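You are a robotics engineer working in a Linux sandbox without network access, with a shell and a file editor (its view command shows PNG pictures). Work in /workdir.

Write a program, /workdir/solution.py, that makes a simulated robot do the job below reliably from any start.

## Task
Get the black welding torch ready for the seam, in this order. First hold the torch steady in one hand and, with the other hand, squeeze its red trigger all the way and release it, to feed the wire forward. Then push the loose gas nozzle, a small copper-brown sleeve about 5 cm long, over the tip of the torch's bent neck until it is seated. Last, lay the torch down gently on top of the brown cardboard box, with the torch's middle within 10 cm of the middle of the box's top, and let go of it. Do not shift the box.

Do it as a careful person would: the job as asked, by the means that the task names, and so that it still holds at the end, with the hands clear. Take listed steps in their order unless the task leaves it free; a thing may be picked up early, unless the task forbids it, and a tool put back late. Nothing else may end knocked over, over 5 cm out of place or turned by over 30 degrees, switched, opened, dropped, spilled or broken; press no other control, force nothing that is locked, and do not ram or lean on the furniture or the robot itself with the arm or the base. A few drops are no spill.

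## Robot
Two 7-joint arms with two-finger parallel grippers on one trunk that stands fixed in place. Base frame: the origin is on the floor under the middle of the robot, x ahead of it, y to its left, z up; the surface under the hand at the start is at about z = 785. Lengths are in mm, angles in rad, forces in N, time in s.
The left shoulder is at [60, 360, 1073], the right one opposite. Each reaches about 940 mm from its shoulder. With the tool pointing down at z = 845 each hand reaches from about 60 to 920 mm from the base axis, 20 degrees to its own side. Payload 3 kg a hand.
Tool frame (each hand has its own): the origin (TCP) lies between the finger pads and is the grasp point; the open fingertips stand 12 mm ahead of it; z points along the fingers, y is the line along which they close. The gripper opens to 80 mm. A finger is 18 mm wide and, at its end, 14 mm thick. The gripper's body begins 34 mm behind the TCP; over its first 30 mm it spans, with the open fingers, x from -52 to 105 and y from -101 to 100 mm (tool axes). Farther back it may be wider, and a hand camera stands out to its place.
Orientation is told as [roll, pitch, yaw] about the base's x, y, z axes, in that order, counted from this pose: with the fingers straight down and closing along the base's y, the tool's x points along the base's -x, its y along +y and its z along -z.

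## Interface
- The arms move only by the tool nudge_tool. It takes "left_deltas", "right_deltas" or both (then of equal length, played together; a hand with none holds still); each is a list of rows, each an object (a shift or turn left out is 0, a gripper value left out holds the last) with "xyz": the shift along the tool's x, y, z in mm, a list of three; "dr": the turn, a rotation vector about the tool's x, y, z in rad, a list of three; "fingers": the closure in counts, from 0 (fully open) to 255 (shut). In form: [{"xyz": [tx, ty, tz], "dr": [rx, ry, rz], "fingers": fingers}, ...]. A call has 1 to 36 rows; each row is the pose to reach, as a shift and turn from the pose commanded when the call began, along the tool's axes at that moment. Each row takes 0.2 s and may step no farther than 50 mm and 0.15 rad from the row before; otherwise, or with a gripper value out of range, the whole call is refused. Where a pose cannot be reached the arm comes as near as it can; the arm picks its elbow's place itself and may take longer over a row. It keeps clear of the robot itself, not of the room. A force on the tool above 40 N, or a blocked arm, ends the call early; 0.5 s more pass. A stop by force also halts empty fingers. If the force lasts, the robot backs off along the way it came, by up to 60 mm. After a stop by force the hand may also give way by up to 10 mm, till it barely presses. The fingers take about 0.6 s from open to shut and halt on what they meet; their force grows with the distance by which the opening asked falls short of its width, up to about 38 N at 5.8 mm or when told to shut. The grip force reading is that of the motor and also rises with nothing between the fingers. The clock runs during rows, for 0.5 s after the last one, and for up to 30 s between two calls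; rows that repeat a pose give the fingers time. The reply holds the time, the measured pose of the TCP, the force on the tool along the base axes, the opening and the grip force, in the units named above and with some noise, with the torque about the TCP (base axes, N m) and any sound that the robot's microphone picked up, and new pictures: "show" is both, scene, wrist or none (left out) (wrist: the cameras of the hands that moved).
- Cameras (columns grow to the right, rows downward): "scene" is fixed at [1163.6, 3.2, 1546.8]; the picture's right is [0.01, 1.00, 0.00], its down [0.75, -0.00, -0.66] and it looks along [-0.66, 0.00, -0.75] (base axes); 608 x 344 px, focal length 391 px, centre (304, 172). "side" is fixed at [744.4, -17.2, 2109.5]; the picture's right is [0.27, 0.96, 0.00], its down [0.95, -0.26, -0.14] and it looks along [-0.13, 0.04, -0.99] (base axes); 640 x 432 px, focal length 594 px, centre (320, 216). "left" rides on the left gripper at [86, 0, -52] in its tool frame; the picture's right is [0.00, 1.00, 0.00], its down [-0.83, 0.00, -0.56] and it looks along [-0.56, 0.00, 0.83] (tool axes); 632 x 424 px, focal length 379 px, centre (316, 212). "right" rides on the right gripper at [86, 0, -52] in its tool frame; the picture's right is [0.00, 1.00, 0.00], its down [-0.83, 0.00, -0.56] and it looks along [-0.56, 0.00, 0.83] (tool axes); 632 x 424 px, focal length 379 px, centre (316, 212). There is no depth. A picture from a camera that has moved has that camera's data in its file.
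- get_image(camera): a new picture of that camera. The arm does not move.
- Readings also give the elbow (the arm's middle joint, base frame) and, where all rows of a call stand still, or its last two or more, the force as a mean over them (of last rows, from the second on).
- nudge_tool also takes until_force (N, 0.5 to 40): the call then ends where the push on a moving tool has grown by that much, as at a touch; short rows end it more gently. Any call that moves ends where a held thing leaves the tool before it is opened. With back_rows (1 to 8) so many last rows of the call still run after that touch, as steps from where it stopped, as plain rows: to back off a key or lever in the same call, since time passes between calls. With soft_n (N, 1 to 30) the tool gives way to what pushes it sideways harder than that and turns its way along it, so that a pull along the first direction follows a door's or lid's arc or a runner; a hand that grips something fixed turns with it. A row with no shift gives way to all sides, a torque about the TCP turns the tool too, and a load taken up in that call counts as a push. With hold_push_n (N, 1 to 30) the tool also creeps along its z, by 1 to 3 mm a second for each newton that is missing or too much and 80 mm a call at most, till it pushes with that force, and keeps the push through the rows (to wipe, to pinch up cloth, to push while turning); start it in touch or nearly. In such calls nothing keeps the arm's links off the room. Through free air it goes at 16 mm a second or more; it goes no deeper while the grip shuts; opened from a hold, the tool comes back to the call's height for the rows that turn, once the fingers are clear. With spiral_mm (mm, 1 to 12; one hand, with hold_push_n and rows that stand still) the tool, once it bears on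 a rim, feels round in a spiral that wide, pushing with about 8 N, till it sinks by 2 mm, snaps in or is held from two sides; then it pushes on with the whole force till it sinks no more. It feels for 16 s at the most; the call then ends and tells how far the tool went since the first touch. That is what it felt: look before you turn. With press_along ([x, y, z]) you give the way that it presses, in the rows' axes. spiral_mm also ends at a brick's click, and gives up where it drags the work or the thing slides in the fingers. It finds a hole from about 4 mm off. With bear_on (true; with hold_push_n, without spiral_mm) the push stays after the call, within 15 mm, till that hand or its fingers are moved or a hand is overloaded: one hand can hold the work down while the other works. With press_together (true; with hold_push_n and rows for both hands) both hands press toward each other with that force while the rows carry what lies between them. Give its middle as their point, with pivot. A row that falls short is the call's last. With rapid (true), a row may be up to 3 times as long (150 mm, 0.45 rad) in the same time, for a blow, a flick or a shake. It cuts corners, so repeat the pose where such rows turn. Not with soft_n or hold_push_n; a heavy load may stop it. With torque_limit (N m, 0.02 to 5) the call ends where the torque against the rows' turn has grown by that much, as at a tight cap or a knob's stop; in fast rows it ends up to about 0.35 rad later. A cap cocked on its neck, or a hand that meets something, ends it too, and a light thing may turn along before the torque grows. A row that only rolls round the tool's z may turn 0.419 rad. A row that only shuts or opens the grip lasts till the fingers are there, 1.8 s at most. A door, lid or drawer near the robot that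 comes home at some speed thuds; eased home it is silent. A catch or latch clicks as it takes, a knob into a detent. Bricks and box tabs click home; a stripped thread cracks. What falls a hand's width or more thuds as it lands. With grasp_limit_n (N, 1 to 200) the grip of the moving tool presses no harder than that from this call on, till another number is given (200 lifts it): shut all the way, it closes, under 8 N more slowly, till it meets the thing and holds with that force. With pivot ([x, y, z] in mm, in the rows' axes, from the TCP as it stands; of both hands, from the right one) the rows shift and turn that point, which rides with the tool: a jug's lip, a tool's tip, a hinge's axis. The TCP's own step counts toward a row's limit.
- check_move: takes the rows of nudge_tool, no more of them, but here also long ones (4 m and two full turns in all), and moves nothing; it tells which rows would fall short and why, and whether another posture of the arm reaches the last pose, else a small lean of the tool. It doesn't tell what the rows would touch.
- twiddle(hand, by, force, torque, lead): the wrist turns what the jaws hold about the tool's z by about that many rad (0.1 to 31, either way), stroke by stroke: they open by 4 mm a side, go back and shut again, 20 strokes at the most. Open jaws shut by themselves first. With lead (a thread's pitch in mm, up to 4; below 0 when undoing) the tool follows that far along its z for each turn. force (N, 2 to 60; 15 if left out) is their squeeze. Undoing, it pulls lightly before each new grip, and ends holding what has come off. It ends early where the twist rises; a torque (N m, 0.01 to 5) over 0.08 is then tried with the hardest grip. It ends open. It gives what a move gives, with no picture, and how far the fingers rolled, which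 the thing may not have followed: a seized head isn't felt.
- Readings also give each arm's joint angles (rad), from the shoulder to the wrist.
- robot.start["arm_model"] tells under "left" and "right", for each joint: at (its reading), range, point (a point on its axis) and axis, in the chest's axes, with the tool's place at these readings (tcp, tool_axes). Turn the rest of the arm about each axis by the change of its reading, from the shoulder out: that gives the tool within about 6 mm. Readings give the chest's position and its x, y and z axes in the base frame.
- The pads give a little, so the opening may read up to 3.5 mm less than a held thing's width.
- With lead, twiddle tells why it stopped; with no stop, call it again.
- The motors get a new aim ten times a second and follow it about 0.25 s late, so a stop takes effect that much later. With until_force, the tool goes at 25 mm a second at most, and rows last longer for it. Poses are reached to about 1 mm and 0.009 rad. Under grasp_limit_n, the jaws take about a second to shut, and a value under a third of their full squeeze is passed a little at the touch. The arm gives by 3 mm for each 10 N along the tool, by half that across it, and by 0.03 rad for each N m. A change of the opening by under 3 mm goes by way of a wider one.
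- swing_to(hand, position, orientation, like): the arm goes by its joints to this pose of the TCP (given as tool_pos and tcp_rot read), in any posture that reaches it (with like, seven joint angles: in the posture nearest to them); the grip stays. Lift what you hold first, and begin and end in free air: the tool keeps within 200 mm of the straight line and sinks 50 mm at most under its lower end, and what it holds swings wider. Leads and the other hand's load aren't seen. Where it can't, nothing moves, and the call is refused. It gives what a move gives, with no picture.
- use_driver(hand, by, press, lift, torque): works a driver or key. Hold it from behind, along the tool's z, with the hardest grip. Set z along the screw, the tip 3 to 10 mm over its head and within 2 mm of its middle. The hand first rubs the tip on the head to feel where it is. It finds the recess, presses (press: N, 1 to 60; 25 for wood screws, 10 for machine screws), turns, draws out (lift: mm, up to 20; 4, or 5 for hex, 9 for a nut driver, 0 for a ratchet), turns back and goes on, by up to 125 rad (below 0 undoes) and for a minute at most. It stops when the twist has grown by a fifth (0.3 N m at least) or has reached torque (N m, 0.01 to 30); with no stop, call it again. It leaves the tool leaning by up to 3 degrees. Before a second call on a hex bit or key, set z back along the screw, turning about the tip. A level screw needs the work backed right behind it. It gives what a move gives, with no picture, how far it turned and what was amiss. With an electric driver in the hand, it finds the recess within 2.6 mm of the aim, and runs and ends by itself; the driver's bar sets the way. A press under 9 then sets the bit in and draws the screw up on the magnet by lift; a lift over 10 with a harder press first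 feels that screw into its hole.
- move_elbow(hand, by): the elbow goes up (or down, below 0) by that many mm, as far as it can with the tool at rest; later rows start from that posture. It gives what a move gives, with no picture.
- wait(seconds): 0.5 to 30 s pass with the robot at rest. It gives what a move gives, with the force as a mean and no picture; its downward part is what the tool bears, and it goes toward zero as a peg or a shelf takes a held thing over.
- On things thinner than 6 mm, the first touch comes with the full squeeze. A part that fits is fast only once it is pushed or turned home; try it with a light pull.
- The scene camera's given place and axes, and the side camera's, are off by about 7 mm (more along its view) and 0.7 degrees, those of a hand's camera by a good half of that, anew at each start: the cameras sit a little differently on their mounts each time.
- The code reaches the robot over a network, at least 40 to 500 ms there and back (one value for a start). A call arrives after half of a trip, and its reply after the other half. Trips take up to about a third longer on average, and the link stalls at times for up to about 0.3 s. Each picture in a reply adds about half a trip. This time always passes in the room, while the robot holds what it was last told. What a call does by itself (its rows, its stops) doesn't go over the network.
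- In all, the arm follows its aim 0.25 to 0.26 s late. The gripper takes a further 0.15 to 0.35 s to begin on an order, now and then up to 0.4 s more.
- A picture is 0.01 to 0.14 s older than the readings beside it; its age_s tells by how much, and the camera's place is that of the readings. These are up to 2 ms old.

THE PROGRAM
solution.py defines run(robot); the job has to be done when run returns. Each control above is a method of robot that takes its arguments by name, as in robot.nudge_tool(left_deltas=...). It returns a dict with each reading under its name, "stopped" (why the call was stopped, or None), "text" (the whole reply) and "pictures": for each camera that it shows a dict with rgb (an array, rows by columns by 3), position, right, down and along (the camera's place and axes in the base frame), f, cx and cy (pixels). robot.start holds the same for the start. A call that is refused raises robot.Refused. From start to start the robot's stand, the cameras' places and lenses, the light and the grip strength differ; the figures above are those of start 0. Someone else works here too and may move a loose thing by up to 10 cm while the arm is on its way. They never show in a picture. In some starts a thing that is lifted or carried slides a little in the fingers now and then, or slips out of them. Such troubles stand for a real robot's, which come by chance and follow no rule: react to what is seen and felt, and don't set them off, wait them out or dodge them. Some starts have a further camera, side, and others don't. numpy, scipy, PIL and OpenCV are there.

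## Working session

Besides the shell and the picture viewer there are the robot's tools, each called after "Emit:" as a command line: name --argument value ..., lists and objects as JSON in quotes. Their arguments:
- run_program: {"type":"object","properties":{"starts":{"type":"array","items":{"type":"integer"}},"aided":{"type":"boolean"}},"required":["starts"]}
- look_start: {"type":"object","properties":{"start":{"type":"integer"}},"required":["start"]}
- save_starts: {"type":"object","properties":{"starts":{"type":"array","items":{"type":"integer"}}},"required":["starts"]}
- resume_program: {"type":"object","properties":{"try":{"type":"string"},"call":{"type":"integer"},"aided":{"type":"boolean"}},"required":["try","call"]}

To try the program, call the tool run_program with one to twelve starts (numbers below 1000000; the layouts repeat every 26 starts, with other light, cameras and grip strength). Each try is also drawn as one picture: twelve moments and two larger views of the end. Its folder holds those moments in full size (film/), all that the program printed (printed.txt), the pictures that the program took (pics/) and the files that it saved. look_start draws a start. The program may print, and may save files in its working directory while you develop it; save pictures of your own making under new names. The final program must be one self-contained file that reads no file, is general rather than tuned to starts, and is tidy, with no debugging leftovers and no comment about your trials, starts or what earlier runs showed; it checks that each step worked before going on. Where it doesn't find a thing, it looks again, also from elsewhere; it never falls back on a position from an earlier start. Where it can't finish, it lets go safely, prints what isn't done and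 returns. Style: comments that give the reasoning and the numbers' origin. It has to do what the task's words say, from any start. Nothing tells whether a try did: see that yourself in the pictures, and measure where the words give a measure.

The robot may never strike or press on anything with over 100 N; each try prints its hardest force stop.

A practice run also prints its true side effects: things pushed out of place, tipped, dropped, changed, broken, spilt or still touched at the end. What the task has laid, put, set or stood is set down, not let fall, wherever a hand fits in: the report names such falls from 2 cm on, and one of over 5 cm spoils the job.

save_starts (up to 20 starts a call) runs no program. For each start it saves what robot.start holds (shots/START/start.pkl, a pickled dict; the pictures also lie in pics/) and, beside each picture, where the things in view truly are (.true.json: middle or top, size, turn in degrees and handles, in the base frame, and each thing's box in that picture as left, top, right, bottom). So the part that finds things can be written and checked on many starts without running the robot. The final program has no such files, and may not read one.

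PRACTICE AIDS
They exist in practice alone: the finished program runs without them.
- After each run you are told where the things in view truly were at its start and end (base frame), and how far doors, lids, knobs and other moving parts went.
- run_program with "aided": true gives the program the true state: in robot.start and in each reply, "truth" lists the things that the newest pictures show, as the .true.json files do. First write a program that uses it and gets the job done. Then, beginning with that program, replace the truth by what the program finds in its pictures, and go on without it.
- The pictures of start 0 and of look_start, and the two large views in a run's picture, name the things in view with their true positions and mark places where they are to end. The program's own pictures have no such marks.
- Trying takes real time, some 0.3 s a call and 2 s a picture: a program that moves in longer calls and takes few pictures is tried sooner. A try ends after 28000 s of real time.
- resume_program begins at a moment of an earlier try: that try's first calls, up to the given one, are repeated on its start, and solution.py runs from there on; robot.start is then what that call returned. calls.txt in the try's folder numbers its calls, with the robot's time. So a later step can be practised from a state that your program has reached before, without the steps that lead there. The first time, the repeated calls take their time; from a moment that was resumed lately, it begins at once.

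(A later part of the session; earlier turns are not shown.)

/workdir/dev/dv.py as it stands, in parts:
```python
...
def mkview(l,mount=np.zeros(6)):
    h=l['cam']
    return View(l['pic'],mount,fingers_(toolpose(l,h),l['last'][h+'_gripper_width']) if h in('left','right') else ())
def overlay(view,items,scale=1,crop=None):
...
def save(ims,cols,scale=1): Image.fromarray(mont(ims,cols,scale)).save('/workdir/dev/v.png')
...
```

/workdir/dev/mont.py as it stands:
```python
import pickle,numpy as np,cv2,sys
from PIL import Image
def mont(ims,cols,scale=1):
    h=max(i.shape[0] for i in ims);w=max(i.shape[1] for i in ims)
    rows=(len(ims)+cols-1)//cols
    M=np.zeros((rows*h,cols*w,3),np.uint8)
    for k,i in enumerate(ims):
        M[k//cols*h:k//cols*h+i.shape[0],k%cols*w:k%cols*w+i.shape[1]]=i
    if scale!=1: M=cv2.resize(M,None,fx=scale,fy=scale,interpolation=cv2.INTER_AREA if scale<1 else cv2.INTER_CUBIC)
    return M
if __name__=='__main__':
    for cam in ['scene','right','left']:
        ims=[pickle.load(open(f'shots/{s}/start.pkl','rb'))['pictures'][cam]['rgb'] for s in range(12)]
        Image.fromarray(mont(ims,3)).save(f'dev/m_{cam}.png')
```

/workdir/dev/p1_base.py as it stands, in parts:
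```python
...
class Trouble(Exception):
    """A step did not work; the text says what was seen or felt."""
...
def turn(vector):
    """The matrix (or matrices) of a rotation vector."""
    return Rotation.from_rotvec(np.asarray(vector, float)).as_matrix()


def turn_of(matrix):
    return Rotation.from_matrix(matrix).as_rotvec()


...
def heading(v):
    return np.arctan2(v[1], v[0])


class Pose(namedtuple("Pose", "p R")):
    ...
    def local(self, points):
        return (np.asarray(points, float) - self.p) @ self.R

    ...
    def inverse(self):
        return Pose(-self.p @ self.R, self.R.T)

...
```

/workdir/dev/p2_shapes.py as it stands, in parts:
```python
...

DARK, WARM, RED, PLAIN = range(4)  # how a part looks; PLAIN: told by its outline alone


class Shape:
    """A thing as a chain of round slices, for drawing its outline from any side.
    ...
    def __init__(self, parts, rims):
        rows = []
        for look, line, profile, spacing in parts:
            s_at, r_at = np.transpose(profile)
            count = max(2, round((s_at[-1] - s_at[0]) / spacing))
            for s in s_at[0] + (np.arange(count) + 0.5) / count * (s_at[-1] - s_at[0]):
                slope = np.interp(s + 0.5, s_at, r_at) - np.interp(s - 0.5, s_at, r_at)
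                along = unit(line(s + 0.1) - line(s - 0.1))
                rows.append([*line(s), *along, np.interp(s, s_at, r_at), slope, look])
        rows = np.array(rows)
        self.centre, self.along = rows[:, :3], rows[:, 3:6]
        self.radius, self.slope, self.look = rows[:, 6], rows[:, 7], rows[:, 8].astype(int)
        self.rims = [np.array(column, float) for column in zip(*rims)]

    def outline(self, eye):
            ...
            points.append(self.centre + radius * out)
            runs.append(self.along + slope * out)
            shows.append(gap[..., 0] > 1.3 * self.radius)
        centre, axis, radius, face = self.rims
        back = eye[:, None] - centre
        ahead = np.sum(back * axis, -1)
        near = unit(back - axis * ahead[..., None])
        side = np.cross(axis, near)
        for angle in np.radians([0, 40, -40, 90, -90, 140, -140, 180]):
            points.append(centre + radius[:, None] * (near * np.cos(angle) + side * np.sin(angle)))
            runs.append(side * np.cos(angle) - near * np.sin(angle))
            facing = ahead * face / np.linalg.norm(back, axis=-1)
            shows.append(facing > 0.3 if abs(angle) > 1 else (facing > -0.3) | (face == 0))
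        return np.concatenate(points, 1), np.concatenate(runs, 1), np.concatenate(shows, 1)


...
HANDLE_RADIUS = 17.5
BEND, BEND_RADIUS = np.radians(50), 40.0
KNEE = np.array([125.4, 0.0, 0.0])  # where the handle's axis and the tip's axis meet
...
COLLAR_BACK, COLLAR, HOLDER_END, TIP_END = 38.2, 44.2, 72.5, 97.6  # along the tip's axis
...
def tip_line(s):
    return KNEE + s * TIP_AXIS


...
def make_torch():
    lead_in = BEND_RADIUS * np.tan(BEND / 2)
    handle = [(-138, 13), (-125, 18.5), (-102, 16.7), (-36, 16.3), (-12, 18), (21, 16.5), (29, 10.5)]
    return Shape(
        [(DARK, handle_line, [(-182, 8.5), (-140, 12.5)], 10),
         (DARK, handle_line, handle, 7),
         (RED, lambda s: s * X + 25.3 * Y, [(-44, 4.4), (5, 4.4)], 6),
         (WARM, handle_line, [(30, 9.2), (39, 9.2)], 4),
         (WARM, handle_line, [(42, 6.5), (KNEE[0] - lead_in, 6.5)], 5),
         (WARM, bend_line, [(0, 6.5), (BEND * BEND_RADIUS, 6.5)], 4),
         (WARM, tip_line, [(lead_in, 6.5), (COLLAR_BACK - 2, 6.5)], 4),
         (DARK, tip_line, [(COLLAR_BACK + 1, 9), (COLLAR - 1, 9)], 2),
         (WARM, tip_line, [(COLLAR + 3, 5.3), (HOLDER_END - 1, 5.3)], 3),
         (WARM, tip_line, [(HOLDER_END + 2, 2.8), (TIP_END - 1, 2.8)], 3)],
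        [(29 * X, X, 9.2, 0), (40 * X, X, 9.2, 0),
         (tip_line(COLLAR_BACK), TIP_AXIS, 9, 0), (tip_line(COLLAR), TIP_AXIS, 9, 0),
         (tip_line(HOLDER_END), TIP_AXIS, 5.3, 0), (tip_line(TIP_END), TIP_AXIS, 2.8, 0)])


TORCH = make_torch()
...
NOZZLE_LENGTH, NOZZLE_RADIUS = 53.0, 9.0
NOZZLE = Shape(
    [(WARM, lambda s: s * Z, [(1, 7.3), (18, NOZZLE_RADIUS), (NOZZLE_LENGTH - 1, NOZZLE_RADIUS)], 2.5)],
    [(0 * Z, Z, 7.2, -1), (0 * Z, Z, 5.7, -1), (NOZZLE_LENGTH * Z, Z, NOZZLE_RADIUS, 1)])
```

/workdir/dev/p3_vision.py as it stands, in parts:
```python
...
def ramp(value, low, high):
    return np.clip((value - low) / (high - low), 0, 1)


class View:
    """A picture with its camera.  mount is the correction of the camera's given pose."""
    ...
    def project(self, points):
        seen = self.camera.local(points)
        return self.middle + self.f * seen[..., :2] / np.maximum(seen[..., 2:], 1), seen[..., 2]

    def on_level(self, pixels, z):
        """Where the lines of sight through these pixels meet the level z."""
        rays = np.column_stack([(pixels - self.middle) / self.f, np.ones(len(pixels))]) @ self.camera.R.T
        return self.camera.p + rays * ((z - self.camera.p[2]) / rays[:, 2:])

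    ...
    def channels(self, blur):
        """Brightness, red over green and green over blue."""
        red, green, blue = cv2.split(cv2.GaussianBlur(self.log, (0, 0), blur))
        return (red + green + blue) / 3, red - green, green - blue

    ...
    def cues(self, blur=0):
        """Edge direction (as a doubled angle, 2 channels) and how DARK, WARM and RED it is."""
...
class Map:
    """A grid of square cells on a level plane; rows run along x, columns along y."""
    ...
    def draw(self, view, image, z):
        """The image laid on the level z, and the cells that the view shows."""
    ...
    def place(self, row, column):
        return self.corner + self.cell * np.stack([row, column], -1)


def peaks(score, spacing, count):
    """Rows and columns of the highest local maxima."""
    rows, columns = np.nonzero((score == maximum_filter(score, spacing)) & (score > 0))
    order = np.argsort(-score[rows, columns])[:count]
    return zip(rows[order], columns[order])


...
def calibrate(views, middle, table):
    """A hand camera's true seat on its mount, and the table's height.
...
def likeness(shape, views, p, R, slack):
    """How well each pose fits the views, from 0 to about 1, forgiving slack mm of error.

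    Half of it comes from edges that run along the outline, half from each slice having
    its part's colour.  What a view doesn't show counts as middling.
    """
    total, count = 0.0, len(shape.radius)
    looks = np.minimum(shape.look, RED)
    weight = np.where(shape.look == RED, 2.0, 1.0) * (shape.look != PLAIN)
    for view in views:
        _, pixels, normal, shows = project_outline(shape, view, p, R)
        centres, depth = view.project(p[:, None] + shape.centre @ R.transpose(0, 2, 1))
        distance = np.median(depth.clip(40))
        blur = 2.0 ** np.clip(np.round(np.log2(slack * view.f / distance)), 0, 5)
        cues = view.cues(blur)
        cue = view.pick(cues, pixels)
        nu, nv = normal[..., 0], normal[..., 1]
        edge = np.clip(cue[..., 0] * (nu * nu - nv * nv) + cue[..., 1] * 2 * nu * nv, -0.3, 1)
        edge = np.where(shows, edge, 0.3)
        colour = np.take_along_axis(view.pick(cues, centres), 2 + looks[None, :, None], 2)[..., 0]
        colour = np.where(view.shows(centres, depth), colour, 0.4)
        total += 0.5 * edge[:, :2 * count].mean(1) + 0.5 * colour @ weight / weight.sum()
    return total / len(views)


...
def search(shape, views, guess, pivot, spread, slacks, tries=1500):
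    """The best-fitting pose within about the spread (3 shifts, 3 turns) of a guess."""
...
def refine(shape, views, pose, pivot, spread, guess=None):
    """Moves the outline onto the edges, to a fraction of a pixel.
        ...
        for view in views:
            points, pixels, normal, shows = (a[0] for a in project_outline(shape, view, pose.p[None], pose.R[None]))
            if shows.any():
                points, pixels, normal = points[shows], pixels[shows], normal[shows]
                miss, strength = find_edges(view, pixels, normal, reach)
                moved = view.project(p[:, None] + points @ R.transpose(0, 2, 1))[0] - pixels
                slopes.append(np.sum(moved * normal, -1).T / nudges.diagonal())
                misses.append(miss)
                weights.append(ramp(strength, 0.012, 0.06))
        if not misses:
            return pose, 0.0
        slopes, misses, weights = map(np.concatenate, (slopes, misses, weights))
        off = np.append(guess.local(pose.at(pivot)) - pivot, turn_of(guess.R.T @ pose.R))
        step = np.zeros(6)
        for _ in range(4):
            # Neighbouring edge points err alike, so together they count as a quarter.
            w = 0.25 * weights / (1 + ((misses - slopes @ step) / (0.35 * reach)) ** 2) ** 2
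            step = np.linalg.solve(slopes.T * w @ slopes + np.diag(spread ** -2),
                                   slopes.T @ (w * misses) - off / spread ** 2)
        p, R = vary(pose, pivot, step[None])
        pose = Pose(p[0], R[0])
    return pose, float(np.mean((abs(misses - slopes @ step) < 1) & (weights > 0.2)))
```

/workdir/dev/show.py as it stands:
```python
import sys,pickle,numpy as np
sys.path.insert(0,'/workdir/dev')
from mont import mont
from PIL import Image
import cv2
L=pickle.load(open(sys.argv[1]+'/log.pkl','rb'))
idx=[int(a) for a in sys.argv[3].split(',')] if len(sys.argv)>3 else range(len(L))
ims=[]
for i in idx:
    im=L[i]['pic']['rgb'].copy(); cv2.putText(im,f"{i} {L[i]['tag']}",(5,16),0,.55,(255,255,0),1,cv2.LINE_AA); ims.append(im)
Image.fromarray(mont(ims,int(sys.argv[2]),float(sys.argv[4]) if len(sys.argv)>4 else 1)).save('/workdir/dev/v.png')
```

```bash
cd /workdir; python3 - <<'E'
import re
s=open('dev/p2_shapes.py').read()
s=s.replace("BEND, BEND_RADIUS = np.radians(50), 40.0","BEND, BEND_RADIUS = np.radians(50), 36.0")
s=s.replace("[(30, 9.2), (39, 9.2)]","[(30, 10), (39, 10)]").replace("(29 * X, X, 9.2, 0), (40 * X, X, 9.2, 0)","(29 * X, X, 10, 0), (40 * X, X, 10, 0)")
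s=s.replace("(COLLAR_BACK + 1, 9), (COLLAR - 1, 9)","(COLLAR_BACK + 1, 8.8), (COLLAR - 1, 8.8)").replace("TIP_AXIS, 9, 0","TIP_AXIS, 8.8, 0")
s=s.replace("5.3","5.05").replace("25.05","25.3").replace("2.8)","2.4)").replace("TIP_AXIS, 2.8, 0","TIP_AXIS, 2.4, 0")
s+='''
# The carton's frame lies in the middle of its top, whose four edges are all that is drawn.
CARTON_HALF, CARTON_HEIGHT = 100.0, 70.0
CARTON = Shape(
    [(PLAIN, lambda s, out=out: CARTON_HALF * out + s * np.cross(Z, out), [(-90, 0), (90, 0)], 12)
     for out in (X, Y, -X, -Y)], [])
'''
s=s.replace("        self.rims = [np.array(column, float) for column in zip(*rims)]\n","        rims = np.array([np.hstack(rim) for rim in rims], float).reshape(-1, 8)\n        self.rims = rims[:, :3], rims[:, 3:6], rims[:, 6], rims[:, 7]\n")
open('dev/p2_shapes.py','w').write(s)
s=open('dev/p3_vision.py').read()
s=s.replace("0.5 * colour @ weight / weight.sum()","0.5 * colour @ weight / max(weight.sum(), 1)")
open('dev/p3_vision.py','w').write(s)
E
grep -n "5.05\|2\.4\|25\.3" dev/p2_shapes.py
cat > dev/p4_find.py <<'E'
# ------------------------------------------------------------------------ finding things

TRIGGER = np.array([-19.0, 25.3, 0.0])  # its middle, in the torch's frame
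TORCH_AXIS_HEIGHT = 19.0                # over what it lies on
BENCH = (np.array([700.0, 0.0]), 520)   # the middle and half the side of all that is searched


def best_of(shape, views, poses, slack, count):
    p, R = (np.array(column) for column in zip(*poses))
    return [poses[k] for k in np.argsort(-likeness(shape, views, p, R, slack))[:count]]


def rate(shape, views, pose):
    return float(likeness(shape, views, pose.p[None], pose.R[None], 1)[0])


def find_torch(views, level):
    """The torch lying on a level: every red spot is tried as its trigger, in all headings."""
    poses = []
    for view in views:
        red = view.cues(2)[..., 4] * view.clear
        spots = np.array([(u, v) for v, u in peaks(red - 0.2, 25, 5)], float).reshape(-1, 2)
        for spot in view.on_level(spots, level + TORCH_AXIS_HEIGHT):
            for yaw in np.radians(np.arange(0, 360, 8)):
                for roll in (0, np.pi):
                    R = turn(yaw * Z) @ turn(roll * X)
                    poses += [Pose(spot - R @ (TRIGGER + slide * X), R) for slide in (-15, 0, 15)]
    if not poses:
        return None, 0.0
    fits = [fit_lying_torch(views, pose) for pose in best_of(TORCH, views, poses, 8, 3)]
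    return max(fits, key=lambda fit: fit[1])


def fit_lying_torch(views, guess):
    pose = search(TORCH, views, guess, np.zeros(3), [10, 10, 2, 0.2, 0.04, 0.08], (8, 4, 2), 600)
    pose, _ = refine(TORCH, views, pose, np.zeros(3), [5, 5, 1.5, 0.15, 0.02, 0.1], guess)
    return pose, rate(TORCH, views, pose)


def find_carton(views, table):
    """The carton's top: the one large patch that is yellowish from all sides."""
    grid, top = Map(*BENCH, 4), table + CARTON_HEIGHT
    total, count = 0.0, 1e-3
    for view in views:
        yellow, seen = grid.draw(view, ramp(view.channels(2)[2], 0.06, 0.16), top)
        total, count = total + yellow * seen, count + seen
    side = int(2 * CARTON_HALF / grid.cell)
    share = cv2.blur(np.float32(total / count), (side, side), borderType=cv2.BORDER_CONSTANT)
    guess = Pose(np.append(grid.place(*np.unravel_index(share.argmax(), share.shape)), top), np.eye(3))
    pose = search(CARTON, views, guess, np.zeros(3), [20, 20, 0.5, 0.002, 0.002, 0.4], (8, 4, 2))
    pose, on_edges = refine(CARTON, views, pose, np.zeros(3), [5, 5, 2, 0.005, 0.005, 0.1])
    return pose, min(on_edges, float(share.max()))


def find_standing_nozzle(views, table):
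    """From above the nozzle is a black hole in a bright ring, 53 mm over the table."""
    grid, top = Map(*BENCH, 1), table + NOZZLE_LENGTH
    poses = []
    for view in views:
        bright, seen = grid.draw(view, view.channels(0.5)[0], top)
        ring = cv2.dilate(bright, np.ones((3, 3), np.uint8))
        rim = np.min([np.roll(ring, np.round(6.5 * np.array([np.cos(a), np.sin(a)])).astype(int), (0, 1))
                      for a in np.radians(np.arange(0, 360, 45))], 0)
        depth = (rim - cv2.dilate(bright, np.ones((4, 4), np.uint8))) * seen
        poses += [Pose(np.append(grid.place(*at), top), DOWN) for at in peaks(depth - 0.15, 15, 4)]
    if not poses:
        return None, 0.0
    fits = []
    for guess in best_of(NOZZLE, views, poses, 1, 3):
        pose, on_edges = refine(NOZZLE, views, guess, np.zeros(3), [3, 3, 1, 0.005, 0.005, 0.005])
        fits.append((pose, on_edges))
    return max(fits, key=lambda fit: fit[1])


E
cat > dev/t.py <<'E'
exec(open('/workdir/dev/dv.py').read())
M=pickle.load(open('dev/mounts.pkl','rb'))
for d in sorted(glob.glob('runs/008_*')):
    L=pickle.load(open(d+'/log.pkl','rb'))
    T={t['name']:t for l in L for t in l['reply']['truth']}
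    mm=lambda h:(lambda m: m[0] if isinstance(m,tuple) else m)(M[(d,h)])[:6]
    V={h:[mkview(l,mm(h)) for l in L if l['cam']==h] for h in('left','right')}
    t=time.time();P,q=find_torch(V['right'],785);t1=time.time()
    C,qc=find_carton(V['right'][3:]+V['left'][3:],785);t2=time.time()
    N,qn=find_standing_nozzle(V['left'],785);t3=time.time()
    print(d[-3:],'torch',(P.at([4,23.5,0])-T['torch trigger']['pivot']).round(1),np.degrees(Rotation.from_matrix(P.R).as_euler('xyz')).round(1),'%.2f'%q,'| carton',(C.p-T['wire carton']['centre']).round(1),round(np.degrees(heading(C.R[:,0])),1),'%.2f'%qc,'| noz',(N.p-T['gas nozzle']['centre']).round(1),'%.2f %.2f'%(qn,rate(NOZZLE,V['left'],N)),'t %.1f %.1f %.1f'%(t1-t,t2-t1,t3-t2))
    print('     wrong: torch in left', find_torch(V['left'][1:2],785)[1], 'nozzle in right',find_standing_nozzle(V['right'][1:3],785)[1])
E
python3 dev/t.py
```

```text
91:         (RED, lambda s: s * X + 25.3 * Y, [(-44, 4.4), (5, 4.4)], 6),
97:         (WARM, tip_line, [(COLLAR + 3, 5.05), (HOLDER_END - 1, 5.05)], 3),
98:         (WARM, tip_line, [(HOLDER_END + 2, 2.4), (TIP_END - 1, 2.4)], 3)],
101:         (tip_line(HOLDER_END), TIP_AXIS, 5.05, 0), (tip_line(TIP_END), TIP_AXIS, 2.4, 0)])
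101 torch [-1.9 -4.2  2. ] [  1.8  -0.6 130.5] 0.64 | carton [-0.2 -0.3 34.6] 0.1 0.83 | noz [-0.3 -0.1 26.8] 0.89 0.69 t 3.2 0.3 0.4
     wrong: torch in left 0.0 nozzle in right 0.4107142857142857
102 torch [-0.4 -5.1  2.8] [  4.1  -0.1 130.5] 0.63 | carton [ 1.2 -0.7 34. ] 0.0 0.79 | noz [ 0.7 -0.1 26.4] 0.93 0.66 t 2.6 0.3 0.5
     wrong: torch in left 0.0 nozzle in right 0.45588235294117646
103 torch [-2.  -3.6  2. ] [  2.1   0.3 130.5] 0.62 | carton [ 1.2  0.5 34. ] 0.1 0.67 | noz [ 0.6  0.1 26.7] 0.85 0.72 t 2.9 0.3 0.4
     wrong: torch in left 0.0 nozzle in right 0.45535714285714285
104 torch [-1.2 -5.   2.7] [  3.3   0.  130.6] 0.61 | carton [-0.   0.  34.1] 0.1 0.65 | noz [-0.1 -0.3 26.6] 0.95 0.64 t 2.4 0.3 0.4
     wrong: torch in left 0.0 nozzle in right 0.4732142857142857
105 torch [-2.2 -4.1  2.6] [  2.2   0.2 130.3] 0.59 | carton [ 0.6 -0.7 34.6] -0.3 0.67 | noz [-0.6 -0.1 26.4] 0.83 0.67 t 2.3 0.4 0.4
     wrong: torch in left 0.0 nozzle in right 0.5357142857142857
106 torch [-2.  -3.5  1.7] [  1.    0.  130.6] 0.62 | carton [ 0.6  0.3 34.1] 0.1 0.79 | noz [ 0.1  0.1 26.7] 0.98 0.73 t 3.0 0.4 0.4
     wrong: torch in left 0.0 nozzle in right 0.8214285714285714
107 torch [-1.8 -4.1  0.9] [  0.6  -0.5 130.2] 0.63 | carton [ 1.6 -0.4 34.2] -0.2 0.71 | noz [-0.1  0.2 26.8] 0.96 0.70 t 2.9 0.4 0.5
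     wrong: torch in left 0.0 nozzle in right 0.4107142857142857
108 torch [-1.1 -5.5  1.9] [  3.4   0.1 129.8] 0.66 | carton [ 1.1  0.1 33.4] 0.0 0.79 | noz [ 0.1 -0.  27. ] 0.92 0.72 t 2.9 0.4 0.5
     wrong: torch in left 0.0 nozzle in right 0.4642857142857143
```

```bash
cd /workdir; cat > dev/t.py <<'E'
exec(open('/workdir/dev/dv.py').read())
import copy
M=pickle.load(open('dev/mounts.pkl','rb'))
def sub(shape,m,rm):
    s=copy.copy(shape)
    for k in('centre','along','radius','slope','look'): setattr(s,k,getattr(shape,k)[m])
    s.rims=[r[rm] for r in shape.rims]; return s
cx=TORCH.centre[:,0];none=np.zeros(6,bool)
subs={'handle':(sub(TORCH,(cx<29)&(TORCH.look==DARK)&(cx>-138),none),[-50,0,0]),'trig':(sub(TORCH,TORCH.look==RED,none),TRIGGER),'neck':(sub(TORCH,(cx>41)&(cx<110),none),[75,0,0]),'tip':(sub(TORCH,(cx>135),none),tip_line(60))}
ims=[]
for d in sorted(glob.glob('runs/008_*')):
    L=pickle.load(open(d+'/log.pkl','rb'))
    V=[mkview(l) for l in L if l['cam']=='right']
    m,z,n=calibrate(V,[560,-110],785)
    P,q=find_torch(V,785)
    o=[]
    for k,(s,pv) in subs.items():
        pv=np.array(pv,float);Q,q=refine(s,V,P,pv,[.1,5,5,.001,.001,.001] if k!='tip' else [5,5,5,.001,.001,.001]); o.append('%s z %.1f dv %.1f'%(k,Q.at(pv)[2],(P.local(Q.at(pv))-pv)[1]))
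    print(d[-3:],round(z,1),o)
    if d[-1]in'28': ims+=[overlay(v,[(TORCH,P)],2.5,(900,600)) for v in V[1:3]]
save(ims,2)
E
python3 dev/t.py
```

```text
101 785.1 ['handle z 805.6 dv -0.4', 'trig z 804.2 dv 0.4', 'neck z 802.8 dv -0.7', 'tip z 804.4 dv -0.5']
102 785.1 ['handle z 804.6 dv -1.9', 'trig z 803.1 dv -0.5', 'neck z 802.1 dv -0.4', 'tip z 804.9 dv -0.2']
103 784.5 ['handle z 805.5 dv -0.2', 'trig z 803.2 dv 0.6', 'neck z 802.6 dv -0.6', 'tip z 804.7 dv -0.2']
104 785.5 ['handle z 806.2 dv -0.1', 'trig z 803.8 dv 0.4', 'neck z 802.7 dv -0.7', 'tip z 806.2 dv -0.4']
105 786.0 ['handle z 806.7 dv -0.2', 'trig z 804.4 dv 0.5', 'neck z 803.9 dv -0.3', 'tip z 805.3 dv -0.2']
106 784.9 ['handle z 805.5 dv 0.0', 'trig z 802.9 dv 0.5', 'neck z 802.8 dv -0.4', 'tip z 804.7 dv -0.1']
107 785.1 ['handle z 805.7 dv -0.2', 'trig z 803.2 dv 0.5', 'neck z 803.0 dv -0.3', 'tip z 803.9 dv -0.1']
108 784.6 ['handle z 805.5 dv -1.5', 'trig z 803.0 dv -0.5', 'neck z 802.0 dv -0.6', 'tip z 805.6 dv -0.3']
```

View /workdir/dev/v.png

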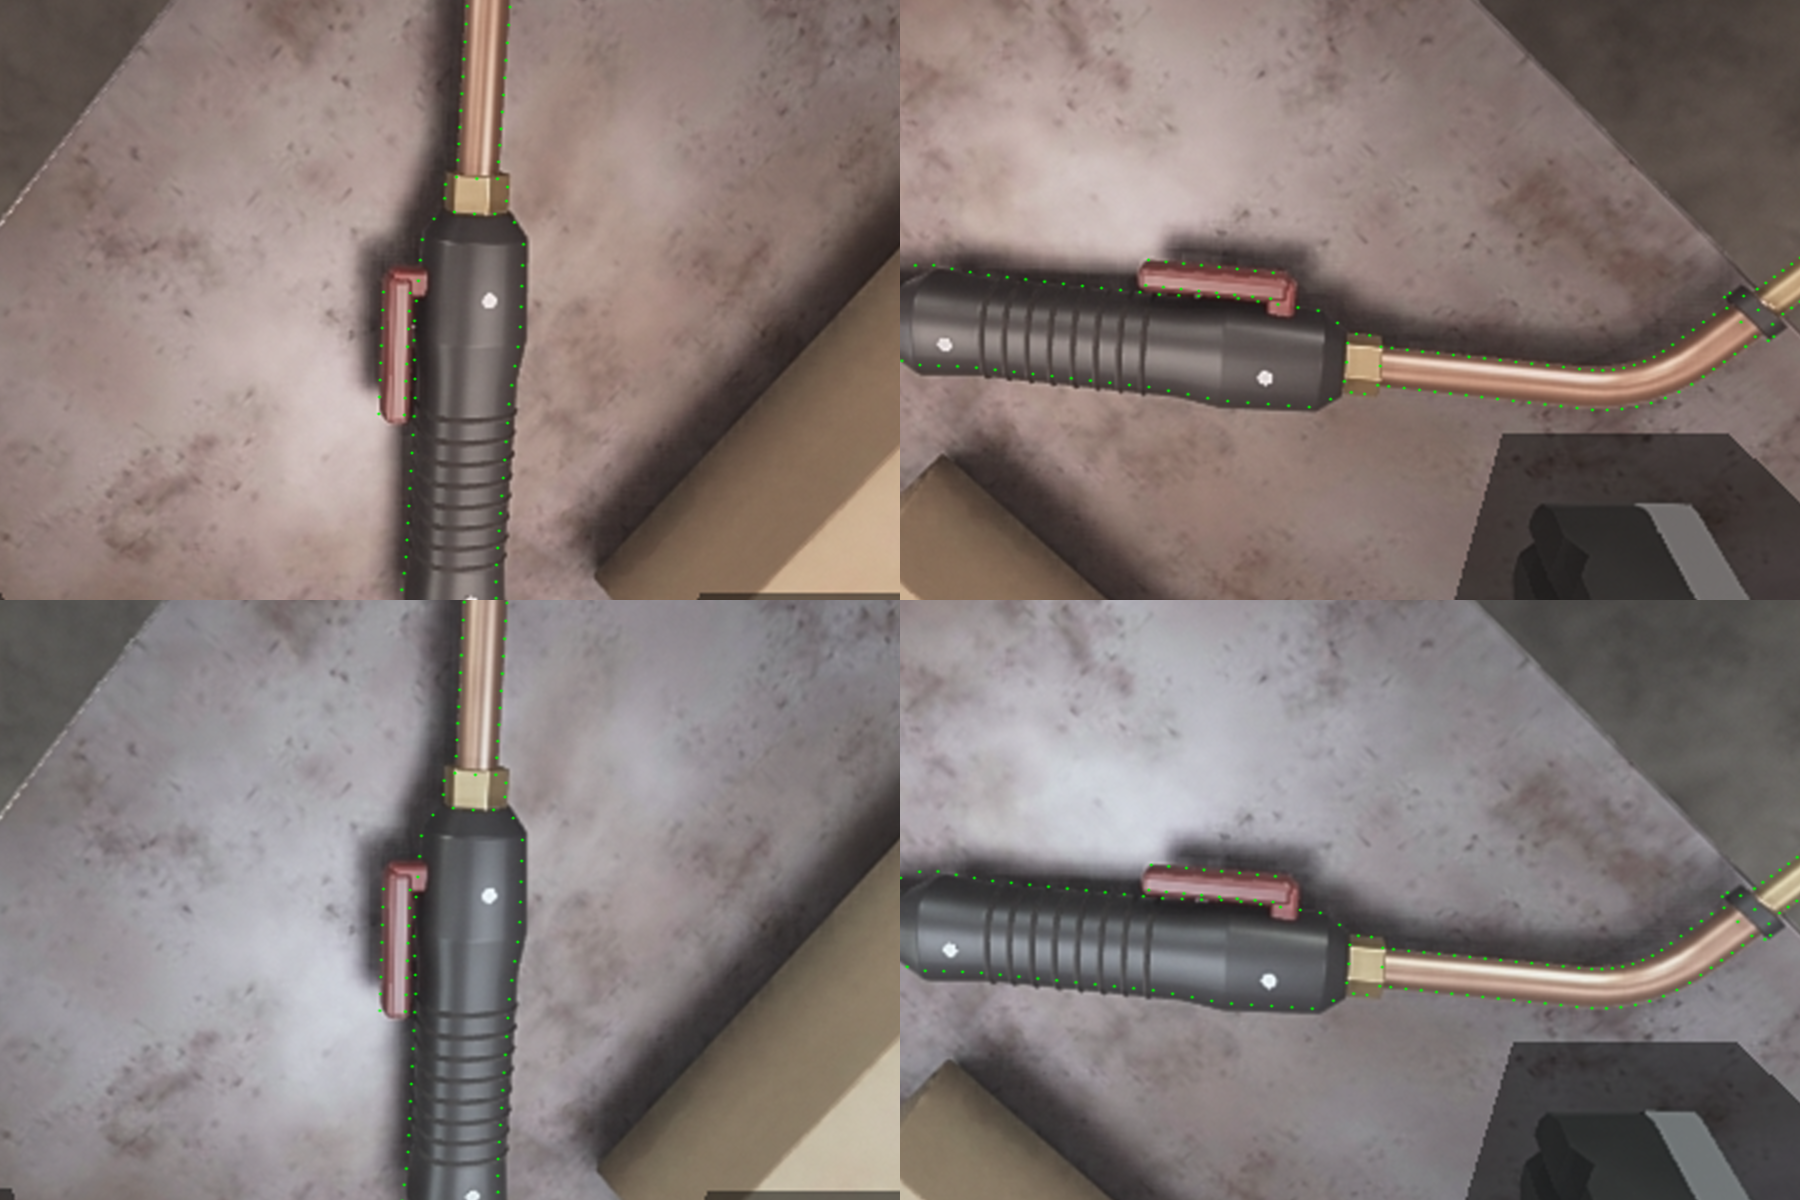

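```bash
cd /workdir; python3 - <<'E'
s=open('dev/p2_shapes.py').read()
s=s.replace("[(-138, 13), (-125, 18.5), (-102, 16.7), (-36, 16.3), (-12, 18), (21, 16.5), (29, 10.5)]","[(-138, 13), (-125, 19), (-102, 17.2), (-36, 16.8), (-12, 18.6), (21, 17.3), (29, 11)]")
s=s.replace("""        self.rims = rims[:, :3], rims[:, 3:6], rims[:, 6], rims[:, 7]
""","""        self.rims = rims[:, :3], rims[:, 3:6], rims[:, 6], rims[:, 7]
        # A thick black part merges with its own shadow, so its outline counts less.
        trust = np.where((self.look == DARK) & (self.radius > 10), 0.15, 1.0)
        self.trust = np.concatenate([trust, trust, np.ones(len(RIM_ANGLES) * len(rims))])
""")
s=s.replace("for angle in np.radians([0, 40, -40, 90, -90, 140, -140, 180]):","for angle in RIM_ANGLES:")
s=s.replace("told by its outline alone\n","told by its outline alone\nRIM_ANGLES = np.radians([0, 40, -40, 90, -90, 140, -140, 180])  # from the camera's side\n")
open('dev/p2_shapes.py','w').write(s)
s=open('dev/p3_vision.py').read()
s=s.replace("weights.append(ramp(strength, 0.012, 0.06))","weights.append(ramp(strength, 0.012, 0.06) * shape.trust[shows])")
s=s.replace("(weights > 0.2)","(weights > 0.03)")
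open('dev/p3_vision.py','w').write(s)
E
cat > dev/p5_hand.py <<'E'
# ----------------------------------------------------------------------------- the hands

CAMERA_AT = np.array([86.4, 0.0, -51.8])      # a hand's camera, in its tool frame
CAMERA_ALONG = np.array([-0.563, 0.0, 0.827])
OPEN, SHUT = 0, 255


def closure(width):
    """The fingers' counts for an opening; 80 mm are 255 counts."""
    return int(np.clip(round(255 * (1 - width / 80)), OPEN, SHUT))


def camera_pose(target, distance, yaw, pitch=0.0, roll=0.0):
    """The tool's pose that has the target in the middle of the hand camera's picture."""
    return aim_camera(target, distance, turn(yaw * Z) @ turn(pitch * Y) @ turn(roll * X) @ DOWN)


def aim_camera(target, distance, R):
    return Pose(np.asarray(target, float) - R @ (CAMERA_AT + distance * CAMERA_ALONG), R)


class Hand:
    """One arm with its gripper and camera.  Both hands share the dict of latest readings."""

    def __init__(self, robot, readings, name):
        self.robot, self.readings, self.name = robot, readings, name
        self.mount = np.zeros(6)

    def reading(self, what):
        return self.readings[f"{self.name}_{what}"]

    @property
    def pose(self):
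        R = Rotation.from_euler("xyz", self.reading("tcp_rot")).as_matrix() @ DOWN
        return Pose(np.array(self.reading("tool_pos"), float), R)

    @property
    def width(self):
        return self.reading("gripper_width")

    def play(self, rows, **options):
        """One call of nudge_tool.  Returns why it stopped early, or None."""
        reply = self.robot.nudge_tool(**{f"{self.name}_deltas": rows}, **options)
        self.readings.update(reply)
        return reply["stopped"]

    def rows(self, goal, step, swing):
        """Rows along the straight way to a pose, with a soft start and a soft end."""
        way = self.pose.inverse() * goal
        vector = turn_of(way.R)
        length = max(np.linalg.norm(way.p) / step, np.linalg.norm(vector) / swing)
        count = int(np.ceil(length)) + (2 if length > 1 else 0)
        strides = np.minimum(np.minimum(np.arange(count) + 1, count - np.arange(count)), 2)
        return [{"xyz": (way.p * share).tolist(), "dr": (vector * share).tolist()}
                for share in np.cumsum(strides) / max(strides.sum(), 1)]

    def move(self, goal, step=40, swing=0.12, fingers=None, **options):
        """Goes straight to a pose, step mm and swing rad a row.  Returns why it stopped, or None."""
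        while True:
            rows = self.rows(goal, step, swing) or [{}]
            last_leg = len(rows) <= 35
            rows = rows + rows[-1:] if last_leg else rows[:30]
            if fingers is not None:
                rows = [dict(row, fingers=fingers) for row in rows]
            before = self.pose
            stopped = self.play(rows, **options)
            if stopped or last_leg:
                return stopped
            if self.gap(before) < 2:
                return "the arm does not get there"

    def gap(self, goal):
        """How far the tool is from a pose; a turn counts by its way at 100 mm."""
        way = self.pose.inverse() * goal
        return np.linalg.norm(way.p) + 100 * np.linalg.norm(turn_of(way.R))

    def go(self, goal, within=15.0, **options):
        """Like move, but it must arrive.  Long moves end 1 to 3 mm off; short ones mend that."""
        for _ in range(4):
            stopped = self.move(goal, **options)
            if stopped:
                raise Trouble(f"the {self.name} hand was {stopped}")
            if self.gap(goal) < within:
                return
        if self.gap(goal) > max(within, 4):
            raise Trouble(f"the {self.name} hand does not reach {goal.p.round()}")

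    def grip(self, fingers, **options):
        self.play([{"fingers": fingers}] * 3, **options)
        return self.width

    def force(self):
        """The force on the tool at rest, as a mean."""
        self.play([{}] * 4)
        return np.array(self.reading("mean force"), float)

    def look(self):
        """A picture with the arm at rest, so that its age of up to 0.14 s does no harm."""
        self.play([{}] * 2, show="wrist")
        fingers = [self.pose.at([[x, side * (self.width / 2 + y), z] for x in (-11, 11) for y, z in
                                 ((-2, 14), (16, 14), (-2, -34), (32, -34))]) for side in (1, -1)]
        view = View(self.readings["pictures"][self.name], self.mount, fingers)
        view.tool = self.pose
        return view


E
cat > dev/hook.py <<'E'


# ======== development only ========
import pickle as _pk, sys as _sys, time as _time
np.set_printoptions(precision=2, suppress=True, linewidth=170)
LOG = []
_out = open('trace.txt', 'w')
def say(*a):
    print(*a, file=_out, flush=True)
def _where():
    f = _sys._getframe(2); names = []
    while f and f.f_code.co_name != 'run':
        if f.f_code.co_name not in ('move', 'go', 'play', '_play', '_look', 'look', '<listcomp>'): names.append(f.f_code.co_name)
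        f = f.f_back
    return '<'.join(names[:3])
_play0, _look0 = Hand.play, Hand.look
NCALL = [0]
def _play(self, rows, **o):
    st = _play0(self, rows, **o); NCALL[0] += 1; r = self.readings
    say('%3d %6.1f %s %-28s n%-2d' % (NCALL[0], r['time_s'], self.name[0], _where(), len(rows)), self.pose.p.round(1), np.round(self.reading('tcp_rot'), 2), 'F', self.reading('force'), 'T', self.reading('ft_torque'), 'w', self.width, {k: v for k, v in o.items() if k != 'show'} or '', st or '',
        [l for l in r['text'].split('\n') if 'sound' in l or 'heard' in l or 'spiral' in l or 'touch' in l] or '')
    return st
def _look(self):
    v = _look0(self)
    LOG.append(dict(tag='%d %s' % (NCALL[0], _where()), cam=self.name, pic=v.picture, mount=self.mount, last={k: x for k, x in self.readings.items() if k != 'pictures'}))
    if 'truth' in self.readings:
        for t in self.readings['truth']:
            if t['name'] in ('torch trigger', 'gas nozzle'): say('        truth', {k: x for k, x in t.items() if k in ('name', 'centre', 'yaw', 'tilt', 'axis', 'pivot', 'now')})
    return v
Hand.play, Hand.look = _play, _look
_run0 = run
def run(robot):
    try: _run0(robot)
    finally: _pk.dump(LOG, open('log.pkl', 'wb'))
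E
cat > dev/mk.sh <<'E'
#!/bin/bash
# usage: mk.sh [experiment file]; builds solution.py with the development hook
cd /workdir; cat dev/p[0-9]_*.py $1 dev/hook.py > solution.py; python3 -c "import ast;ast.parse(open('solution.py').read())"
E
chmod +x dev/mk.sh
cat > dev/e6.py <<'E'
def az(a,e=0): a,e=np.radians([a,e]); return np.array([np.cos(a)*np.cos(e),np.sin(a)*np.cos(e),np.sin(e)])
def run(robot):
    rd=dict(robot.start)
    rd.update(robot.wait(seconds=.5))
    L,R=Hand(robot,rd,'left'),Hand(robot,rd,'right')
    R.go(Pose(np.array([550,-60,1000.]),R.pose.R))
    R.go(Pose(np.array([480,-380,1100.]),DOWN),fingers=0)
    L.go(Pose(np.array([540,300,1100.]),DOWN))
    for h,tg,s in ((L,np.array([600,190,785.]),1),(R,np.array([560,-20,785.]),-1)):
        V=[]
        for d,yaw,pitch,roll,dx,dy in [(400,0,.55,0,0,0),(288,-1.29,-.2,.2,60,-80),(286,1.3,-.2,-.19,31,80),(398,-.64,.7,.45,-60,-78)]:
            h.go(camera_pose(tg+[dx,dy*s,0],d,yaw*s,pitch,roll*s));V.append(h.look())
        h.mount,z,n=calibrate(V,tg,785);say(h.name,h.mount,z,n)
        if h is L: N,q=find_standing_nozzle(V,785);say('nozzle',N.p,q)
        else: T,q=find_torch(V,785);say('torch',T.p,np.degrees(Rotation.from_matrix(T.R).as_euler('xyz')),q)
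        h.go(Pose(np.array([480,380*s,1100.]),DOWN))
    say(repr(L.mount.tolist()),repr(R.mount.tolist()),T.p.tolist(),T.R.tolist(),N.p.tolist())
E
dev/mk.sh dev/e6.py
```

```text
(no output)
```

Emit:
resume_program --try "007_start0" --call 58 --aided true

```text
start 0: the program crashed; ended at 150 s after 23 calls; force stops 0; side effects: none; picture: runs/009_start0/film.png
truly, at the start (base frame, mm): welding torch middle [532.0, -74.0, 804.0], turned -90.0 degrees; torch trigger middle [552.0, -84.0, 803.0], turned to -0.0 degrees (shut 0.0, open 8.0); wire carton middle [790.0, -10.0, 820.0], turned -90.0 degrees; gas nozzle middle [600.0, 220.0, 811.0], turned -90.0 degrees; butt joint plate middle [764.0, 240.0, 787.0], turned -90.0 degrees; butt joint plate middle [816.0, 240.0, 787.0], turned -90.0 degrees; angle bracket middle [787.0, -200.0, 804.0], turned -90.0 degrees; fillet base plate middle [770.0, -200.0, 787.0], turned -90.0 degrees; box section offcut middle [830.0, 442.0, 812.0], turned 0.0 degrees
truly, at the end (base frame, mm): welding torch middle [528.0, 10.0, 799.0], turned -142.0 degrees; torch trigger middle [533.0, -12.0, 800.0], turned to -0.0 degrees (shut 0.0, open 8.0); wire carton middle [790.0, -10.0, 820.0], turned -90.0 degrees; gas nozzle middle [600.0, 220.0, 811.0], turned -90.0 degrees; butt joint plate middle [764.0, 240.0, 787.0], turned -90.0 degrees; butt joint plate middle [816.0, 240.0, 787.0], turned -90.0 degrees
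truly, parts that move: torch trigger turns from 0 (shut) to 8 (open) degrees: -0 at the start, -0 to 8 on the way, -0 at the end
Traceback (most recent call last):
  File "solution.py", line 711, in run
    try: _run0(robot)
         ~~~~~^^^^^^^
  File "solution.py", line 673, in run
    h.go(camera_pose(tg+[dx,dy*s,0],d,yaw*s,pitch,roll*s));V.append(h.look())
    ~~~~^^^^^^^^^^^^^^^^^^^^^^^^^^^^^^^^^^^^^^^^^^^^^^^^^^
  File "solution.py", line 641, in go
    raise Trouble(f"the {self.name} hand does not reach {goal.p.round()}")
<run_path>.Trouble: the right hand does not reach [ 473.  188. 1065.]
```

```bash
cd /workdir; grep -v truth runs/009_start0/trace.txt | cut -c1-220; python3 dev/show.py runs/009_start0 3
```

```text
  1   87.8 r                              n6  [ 550.7  -59.3 1001.6] [ 0.06  0.   -1.83] F [0.6, 0.7, -0.9] T [0.03, 0.03, -0.04] w 58.4   
  2   92.4 r                              n19 [ 479.3 -380.3 1100.6] [ 0. -0. -0.] F [-0.9, 0.2, -0.7] T [0.01, 0.01, -0.02] w 79.9   
  3   95.4 l                              n11 [ 539.8  299.7 1100. ] [-0.  0.  0.] F [0.3, -0.1, 0.2] T [0.0, 0.0, 0.0] w 79.6   
  4   97.8 l                              n8  [ 626.5  189.  1095.1] [ 0.    0.55 -0.01] F [-0.2, 0.0, 0.1] T [0.02, -0.01, -0.04] w 79.6   
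  5   99.0 l                              n2  [ 626.5  189.3 1095.4] [ 0.    0.55 -0.01] F [-0.2, 1.0, 0.0] T [0.04, -0.02, -0.02] w 79.6   
  6  103.1 l                              n16 [593.8 206.5 949.5] [ 0.2  -0.2  -1.29] F [0.3, 0.0, 0.1] T [-0.01, -0.03, 0.01] w 79.6   
  7  104.3 l                              n2  [593.7 206.4 949.5] [ 0.2  -0.2  -1.29] F [1.0, 1.2, -0.3] T [-0.02, 0.01, -0.02] w 79.6   
  8  110.2 l                              n25 [569.3 174.8 948. ] [-0.19 -0.2   1.3 ] F [-0.2, 0.4, -0.3] T [0.0, 0.01, 0.02] w 79.6   
  9  111.4 l                              n2  [569.3 174.7 948. ] [-0.19 -0.2   1.3 ] F [0.0, -0.3, -0.8] T [-0.05, 0.0, -0.01] w 79.6   
 10  116.8 l                              n22 [ 513.1  -19.4 1063.6] [ 0.45  0.71 -0.64] F [-0.8, -0.5, 0.1] T [0.0, 0.01, 0.0] w 79.6   
 11  118.0 l                              n2  [ 513.2  -19.3 1063.5] [ 0.45  0.71 -0.64] F [-0.1, 0.0, -0.2] T [0.02, 0.01, 0.04] w 79.6   
left [ 3.7  -1.93 -8.23 -0.   -0.    0.  ] 784.3250337997875 1050
nozzle [600.26 219.83 837.42] 0.7098214285714286
 12  123.3 l                              n14 [ 480.8  382.8 1101.9] [-0.   -0.01 -0.01] F [0.3, 0.1, 0.5] T [0.03, 0.0, -0.01] w 79.6   
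 13  127.0 r                              n13 [ 587.3  -20.2 1093. ] [-0.01  0.55  0.  ] F [-0.5, -0.8, -0.7] T [-0.01, 0.02, 0.02] w 79.9   
 14  128.2 r                              n2  [ 587.3  -20.4 1092.9] [-0.    0.55  0.  ] F [0.4, -0.1, 0.1] T [0.01, 0.02, -0.01] w 79.9   
 15  132.3 r                              n16 [552.3 -35.  950.9] [-0.2  -0.2   1.29] F [-0.5, -0.2, 0.1] T [0.01, 0.02, 0.04] w 79.9   
 16  133.5 r                              n2  [552.2 -34.9 950.8] [-0.2  -0.2   1.29] F [0.5, -0.5, -0.4] T [0.04, 0.01, -0.05] w 79.9   
 17  139.4 r                              n25 [528.7  -3.4 947.9] [ 0.19 -0.2  -1.3 ] F [-0.3, 0.4, 0.7] T [-0.02, 0.03, 0.03] w 79.9   
 18  140.6 r                              n2  [528.7  -3.4 947.8] [ 0.19 -0.2  -1.3 ] F [0.1, -0.7, -0.8] T [-0.02, -0.03, 0.01] w 79.9   
 19  144.4 r                              n22 [ 492.4  121.7 1022.9] [-0.45  0.27 -0.02] F [0.5, -0.4, 0.2] T [0.0, -0.03, -0.01] w 79.9   
 20  147.7 r                              n10 [ 488.9  134.7 1032.1] [-0.48  0.35  0.09] F [-0.2, 0.2, -1.1] T [-0.03, -0.01, 0.01] w 79.9   
 21  148.8 r                              n9  [ 488.7  134.5 1031.9] [-0.48  0.35  0.09] F [1.2, -0.6, -0.9] T [0.06, -0.01, 0.01] w 79.9   
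 22  149.8 r                              n9  [ 488.7  134.5 1032. ] [-0.48  0.35  0.09] F [0.5, 0.7, -0.3] T [-0.01, -0.02, 0.03] w 79.9   
```

View /workdir/dev/v.png

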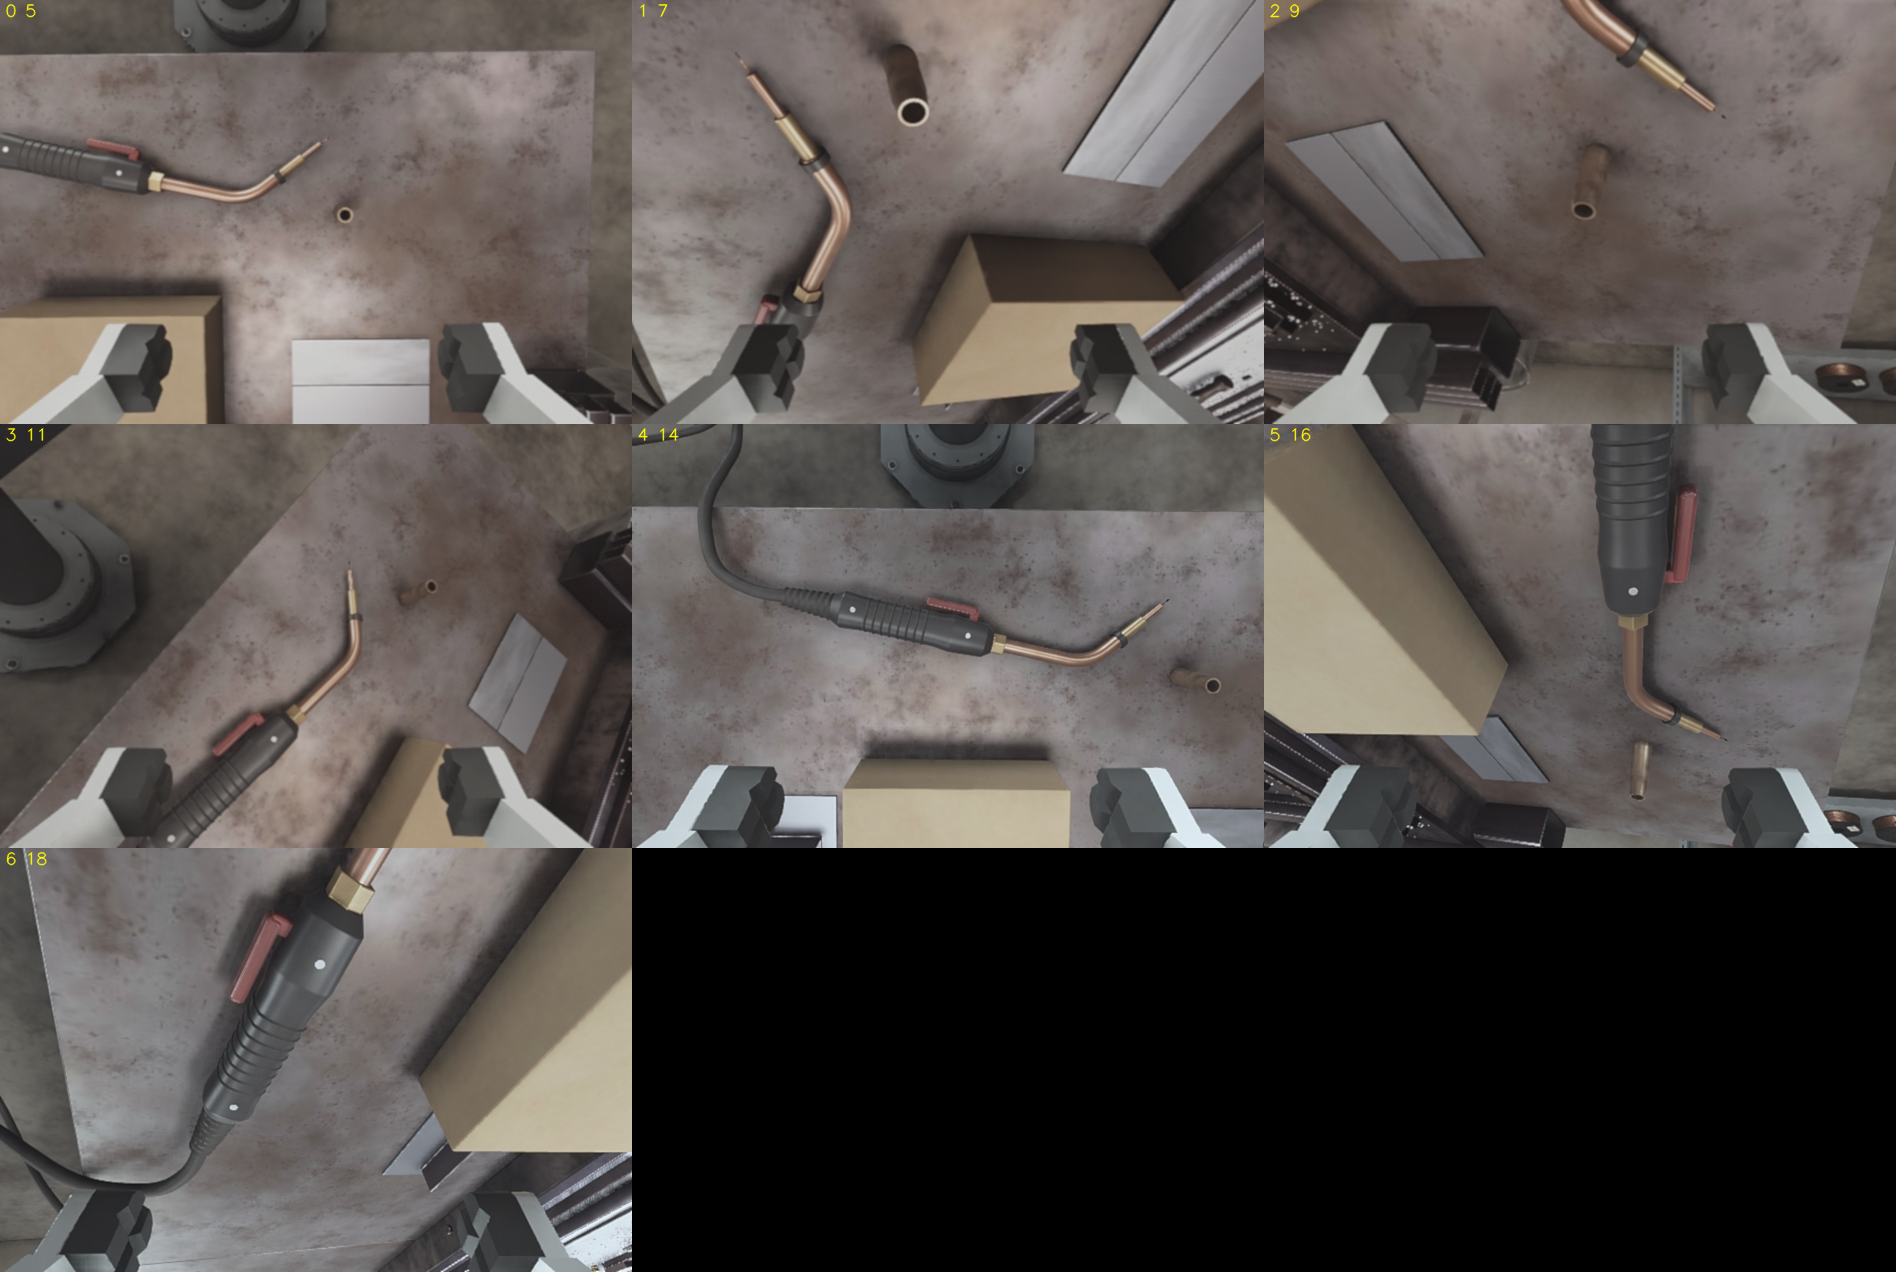

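```bash
cd /workdir; cat > dev/t.py <<'E'
exec(open('/workdir/dev/dv.py').read())
L=pickle.load(open('runs/007_start0/log.pkl','rb'))
def crop(im,c,s=(300,200),k=3): return cv2.resize(cv2.getRectSubPix(im,s,c),None,fx=k,fy=k,interpolation=cv2.INTER_CUBIC)
ims=[crop(L[7]['pic']['rgb'],(350,100))]
for i,p in((8,[520,200,900]),(9,[520,200,790]),(10,[520,200,790])):
    v=mkview(L[i]);ims.append(crop(L[i]['pic']['rgb'],tuple(v.project(np.array(p,float))[0]),(150,100),6))
save(ims,2)
E
python3 dev/t.py
```

```text
(no output)
```

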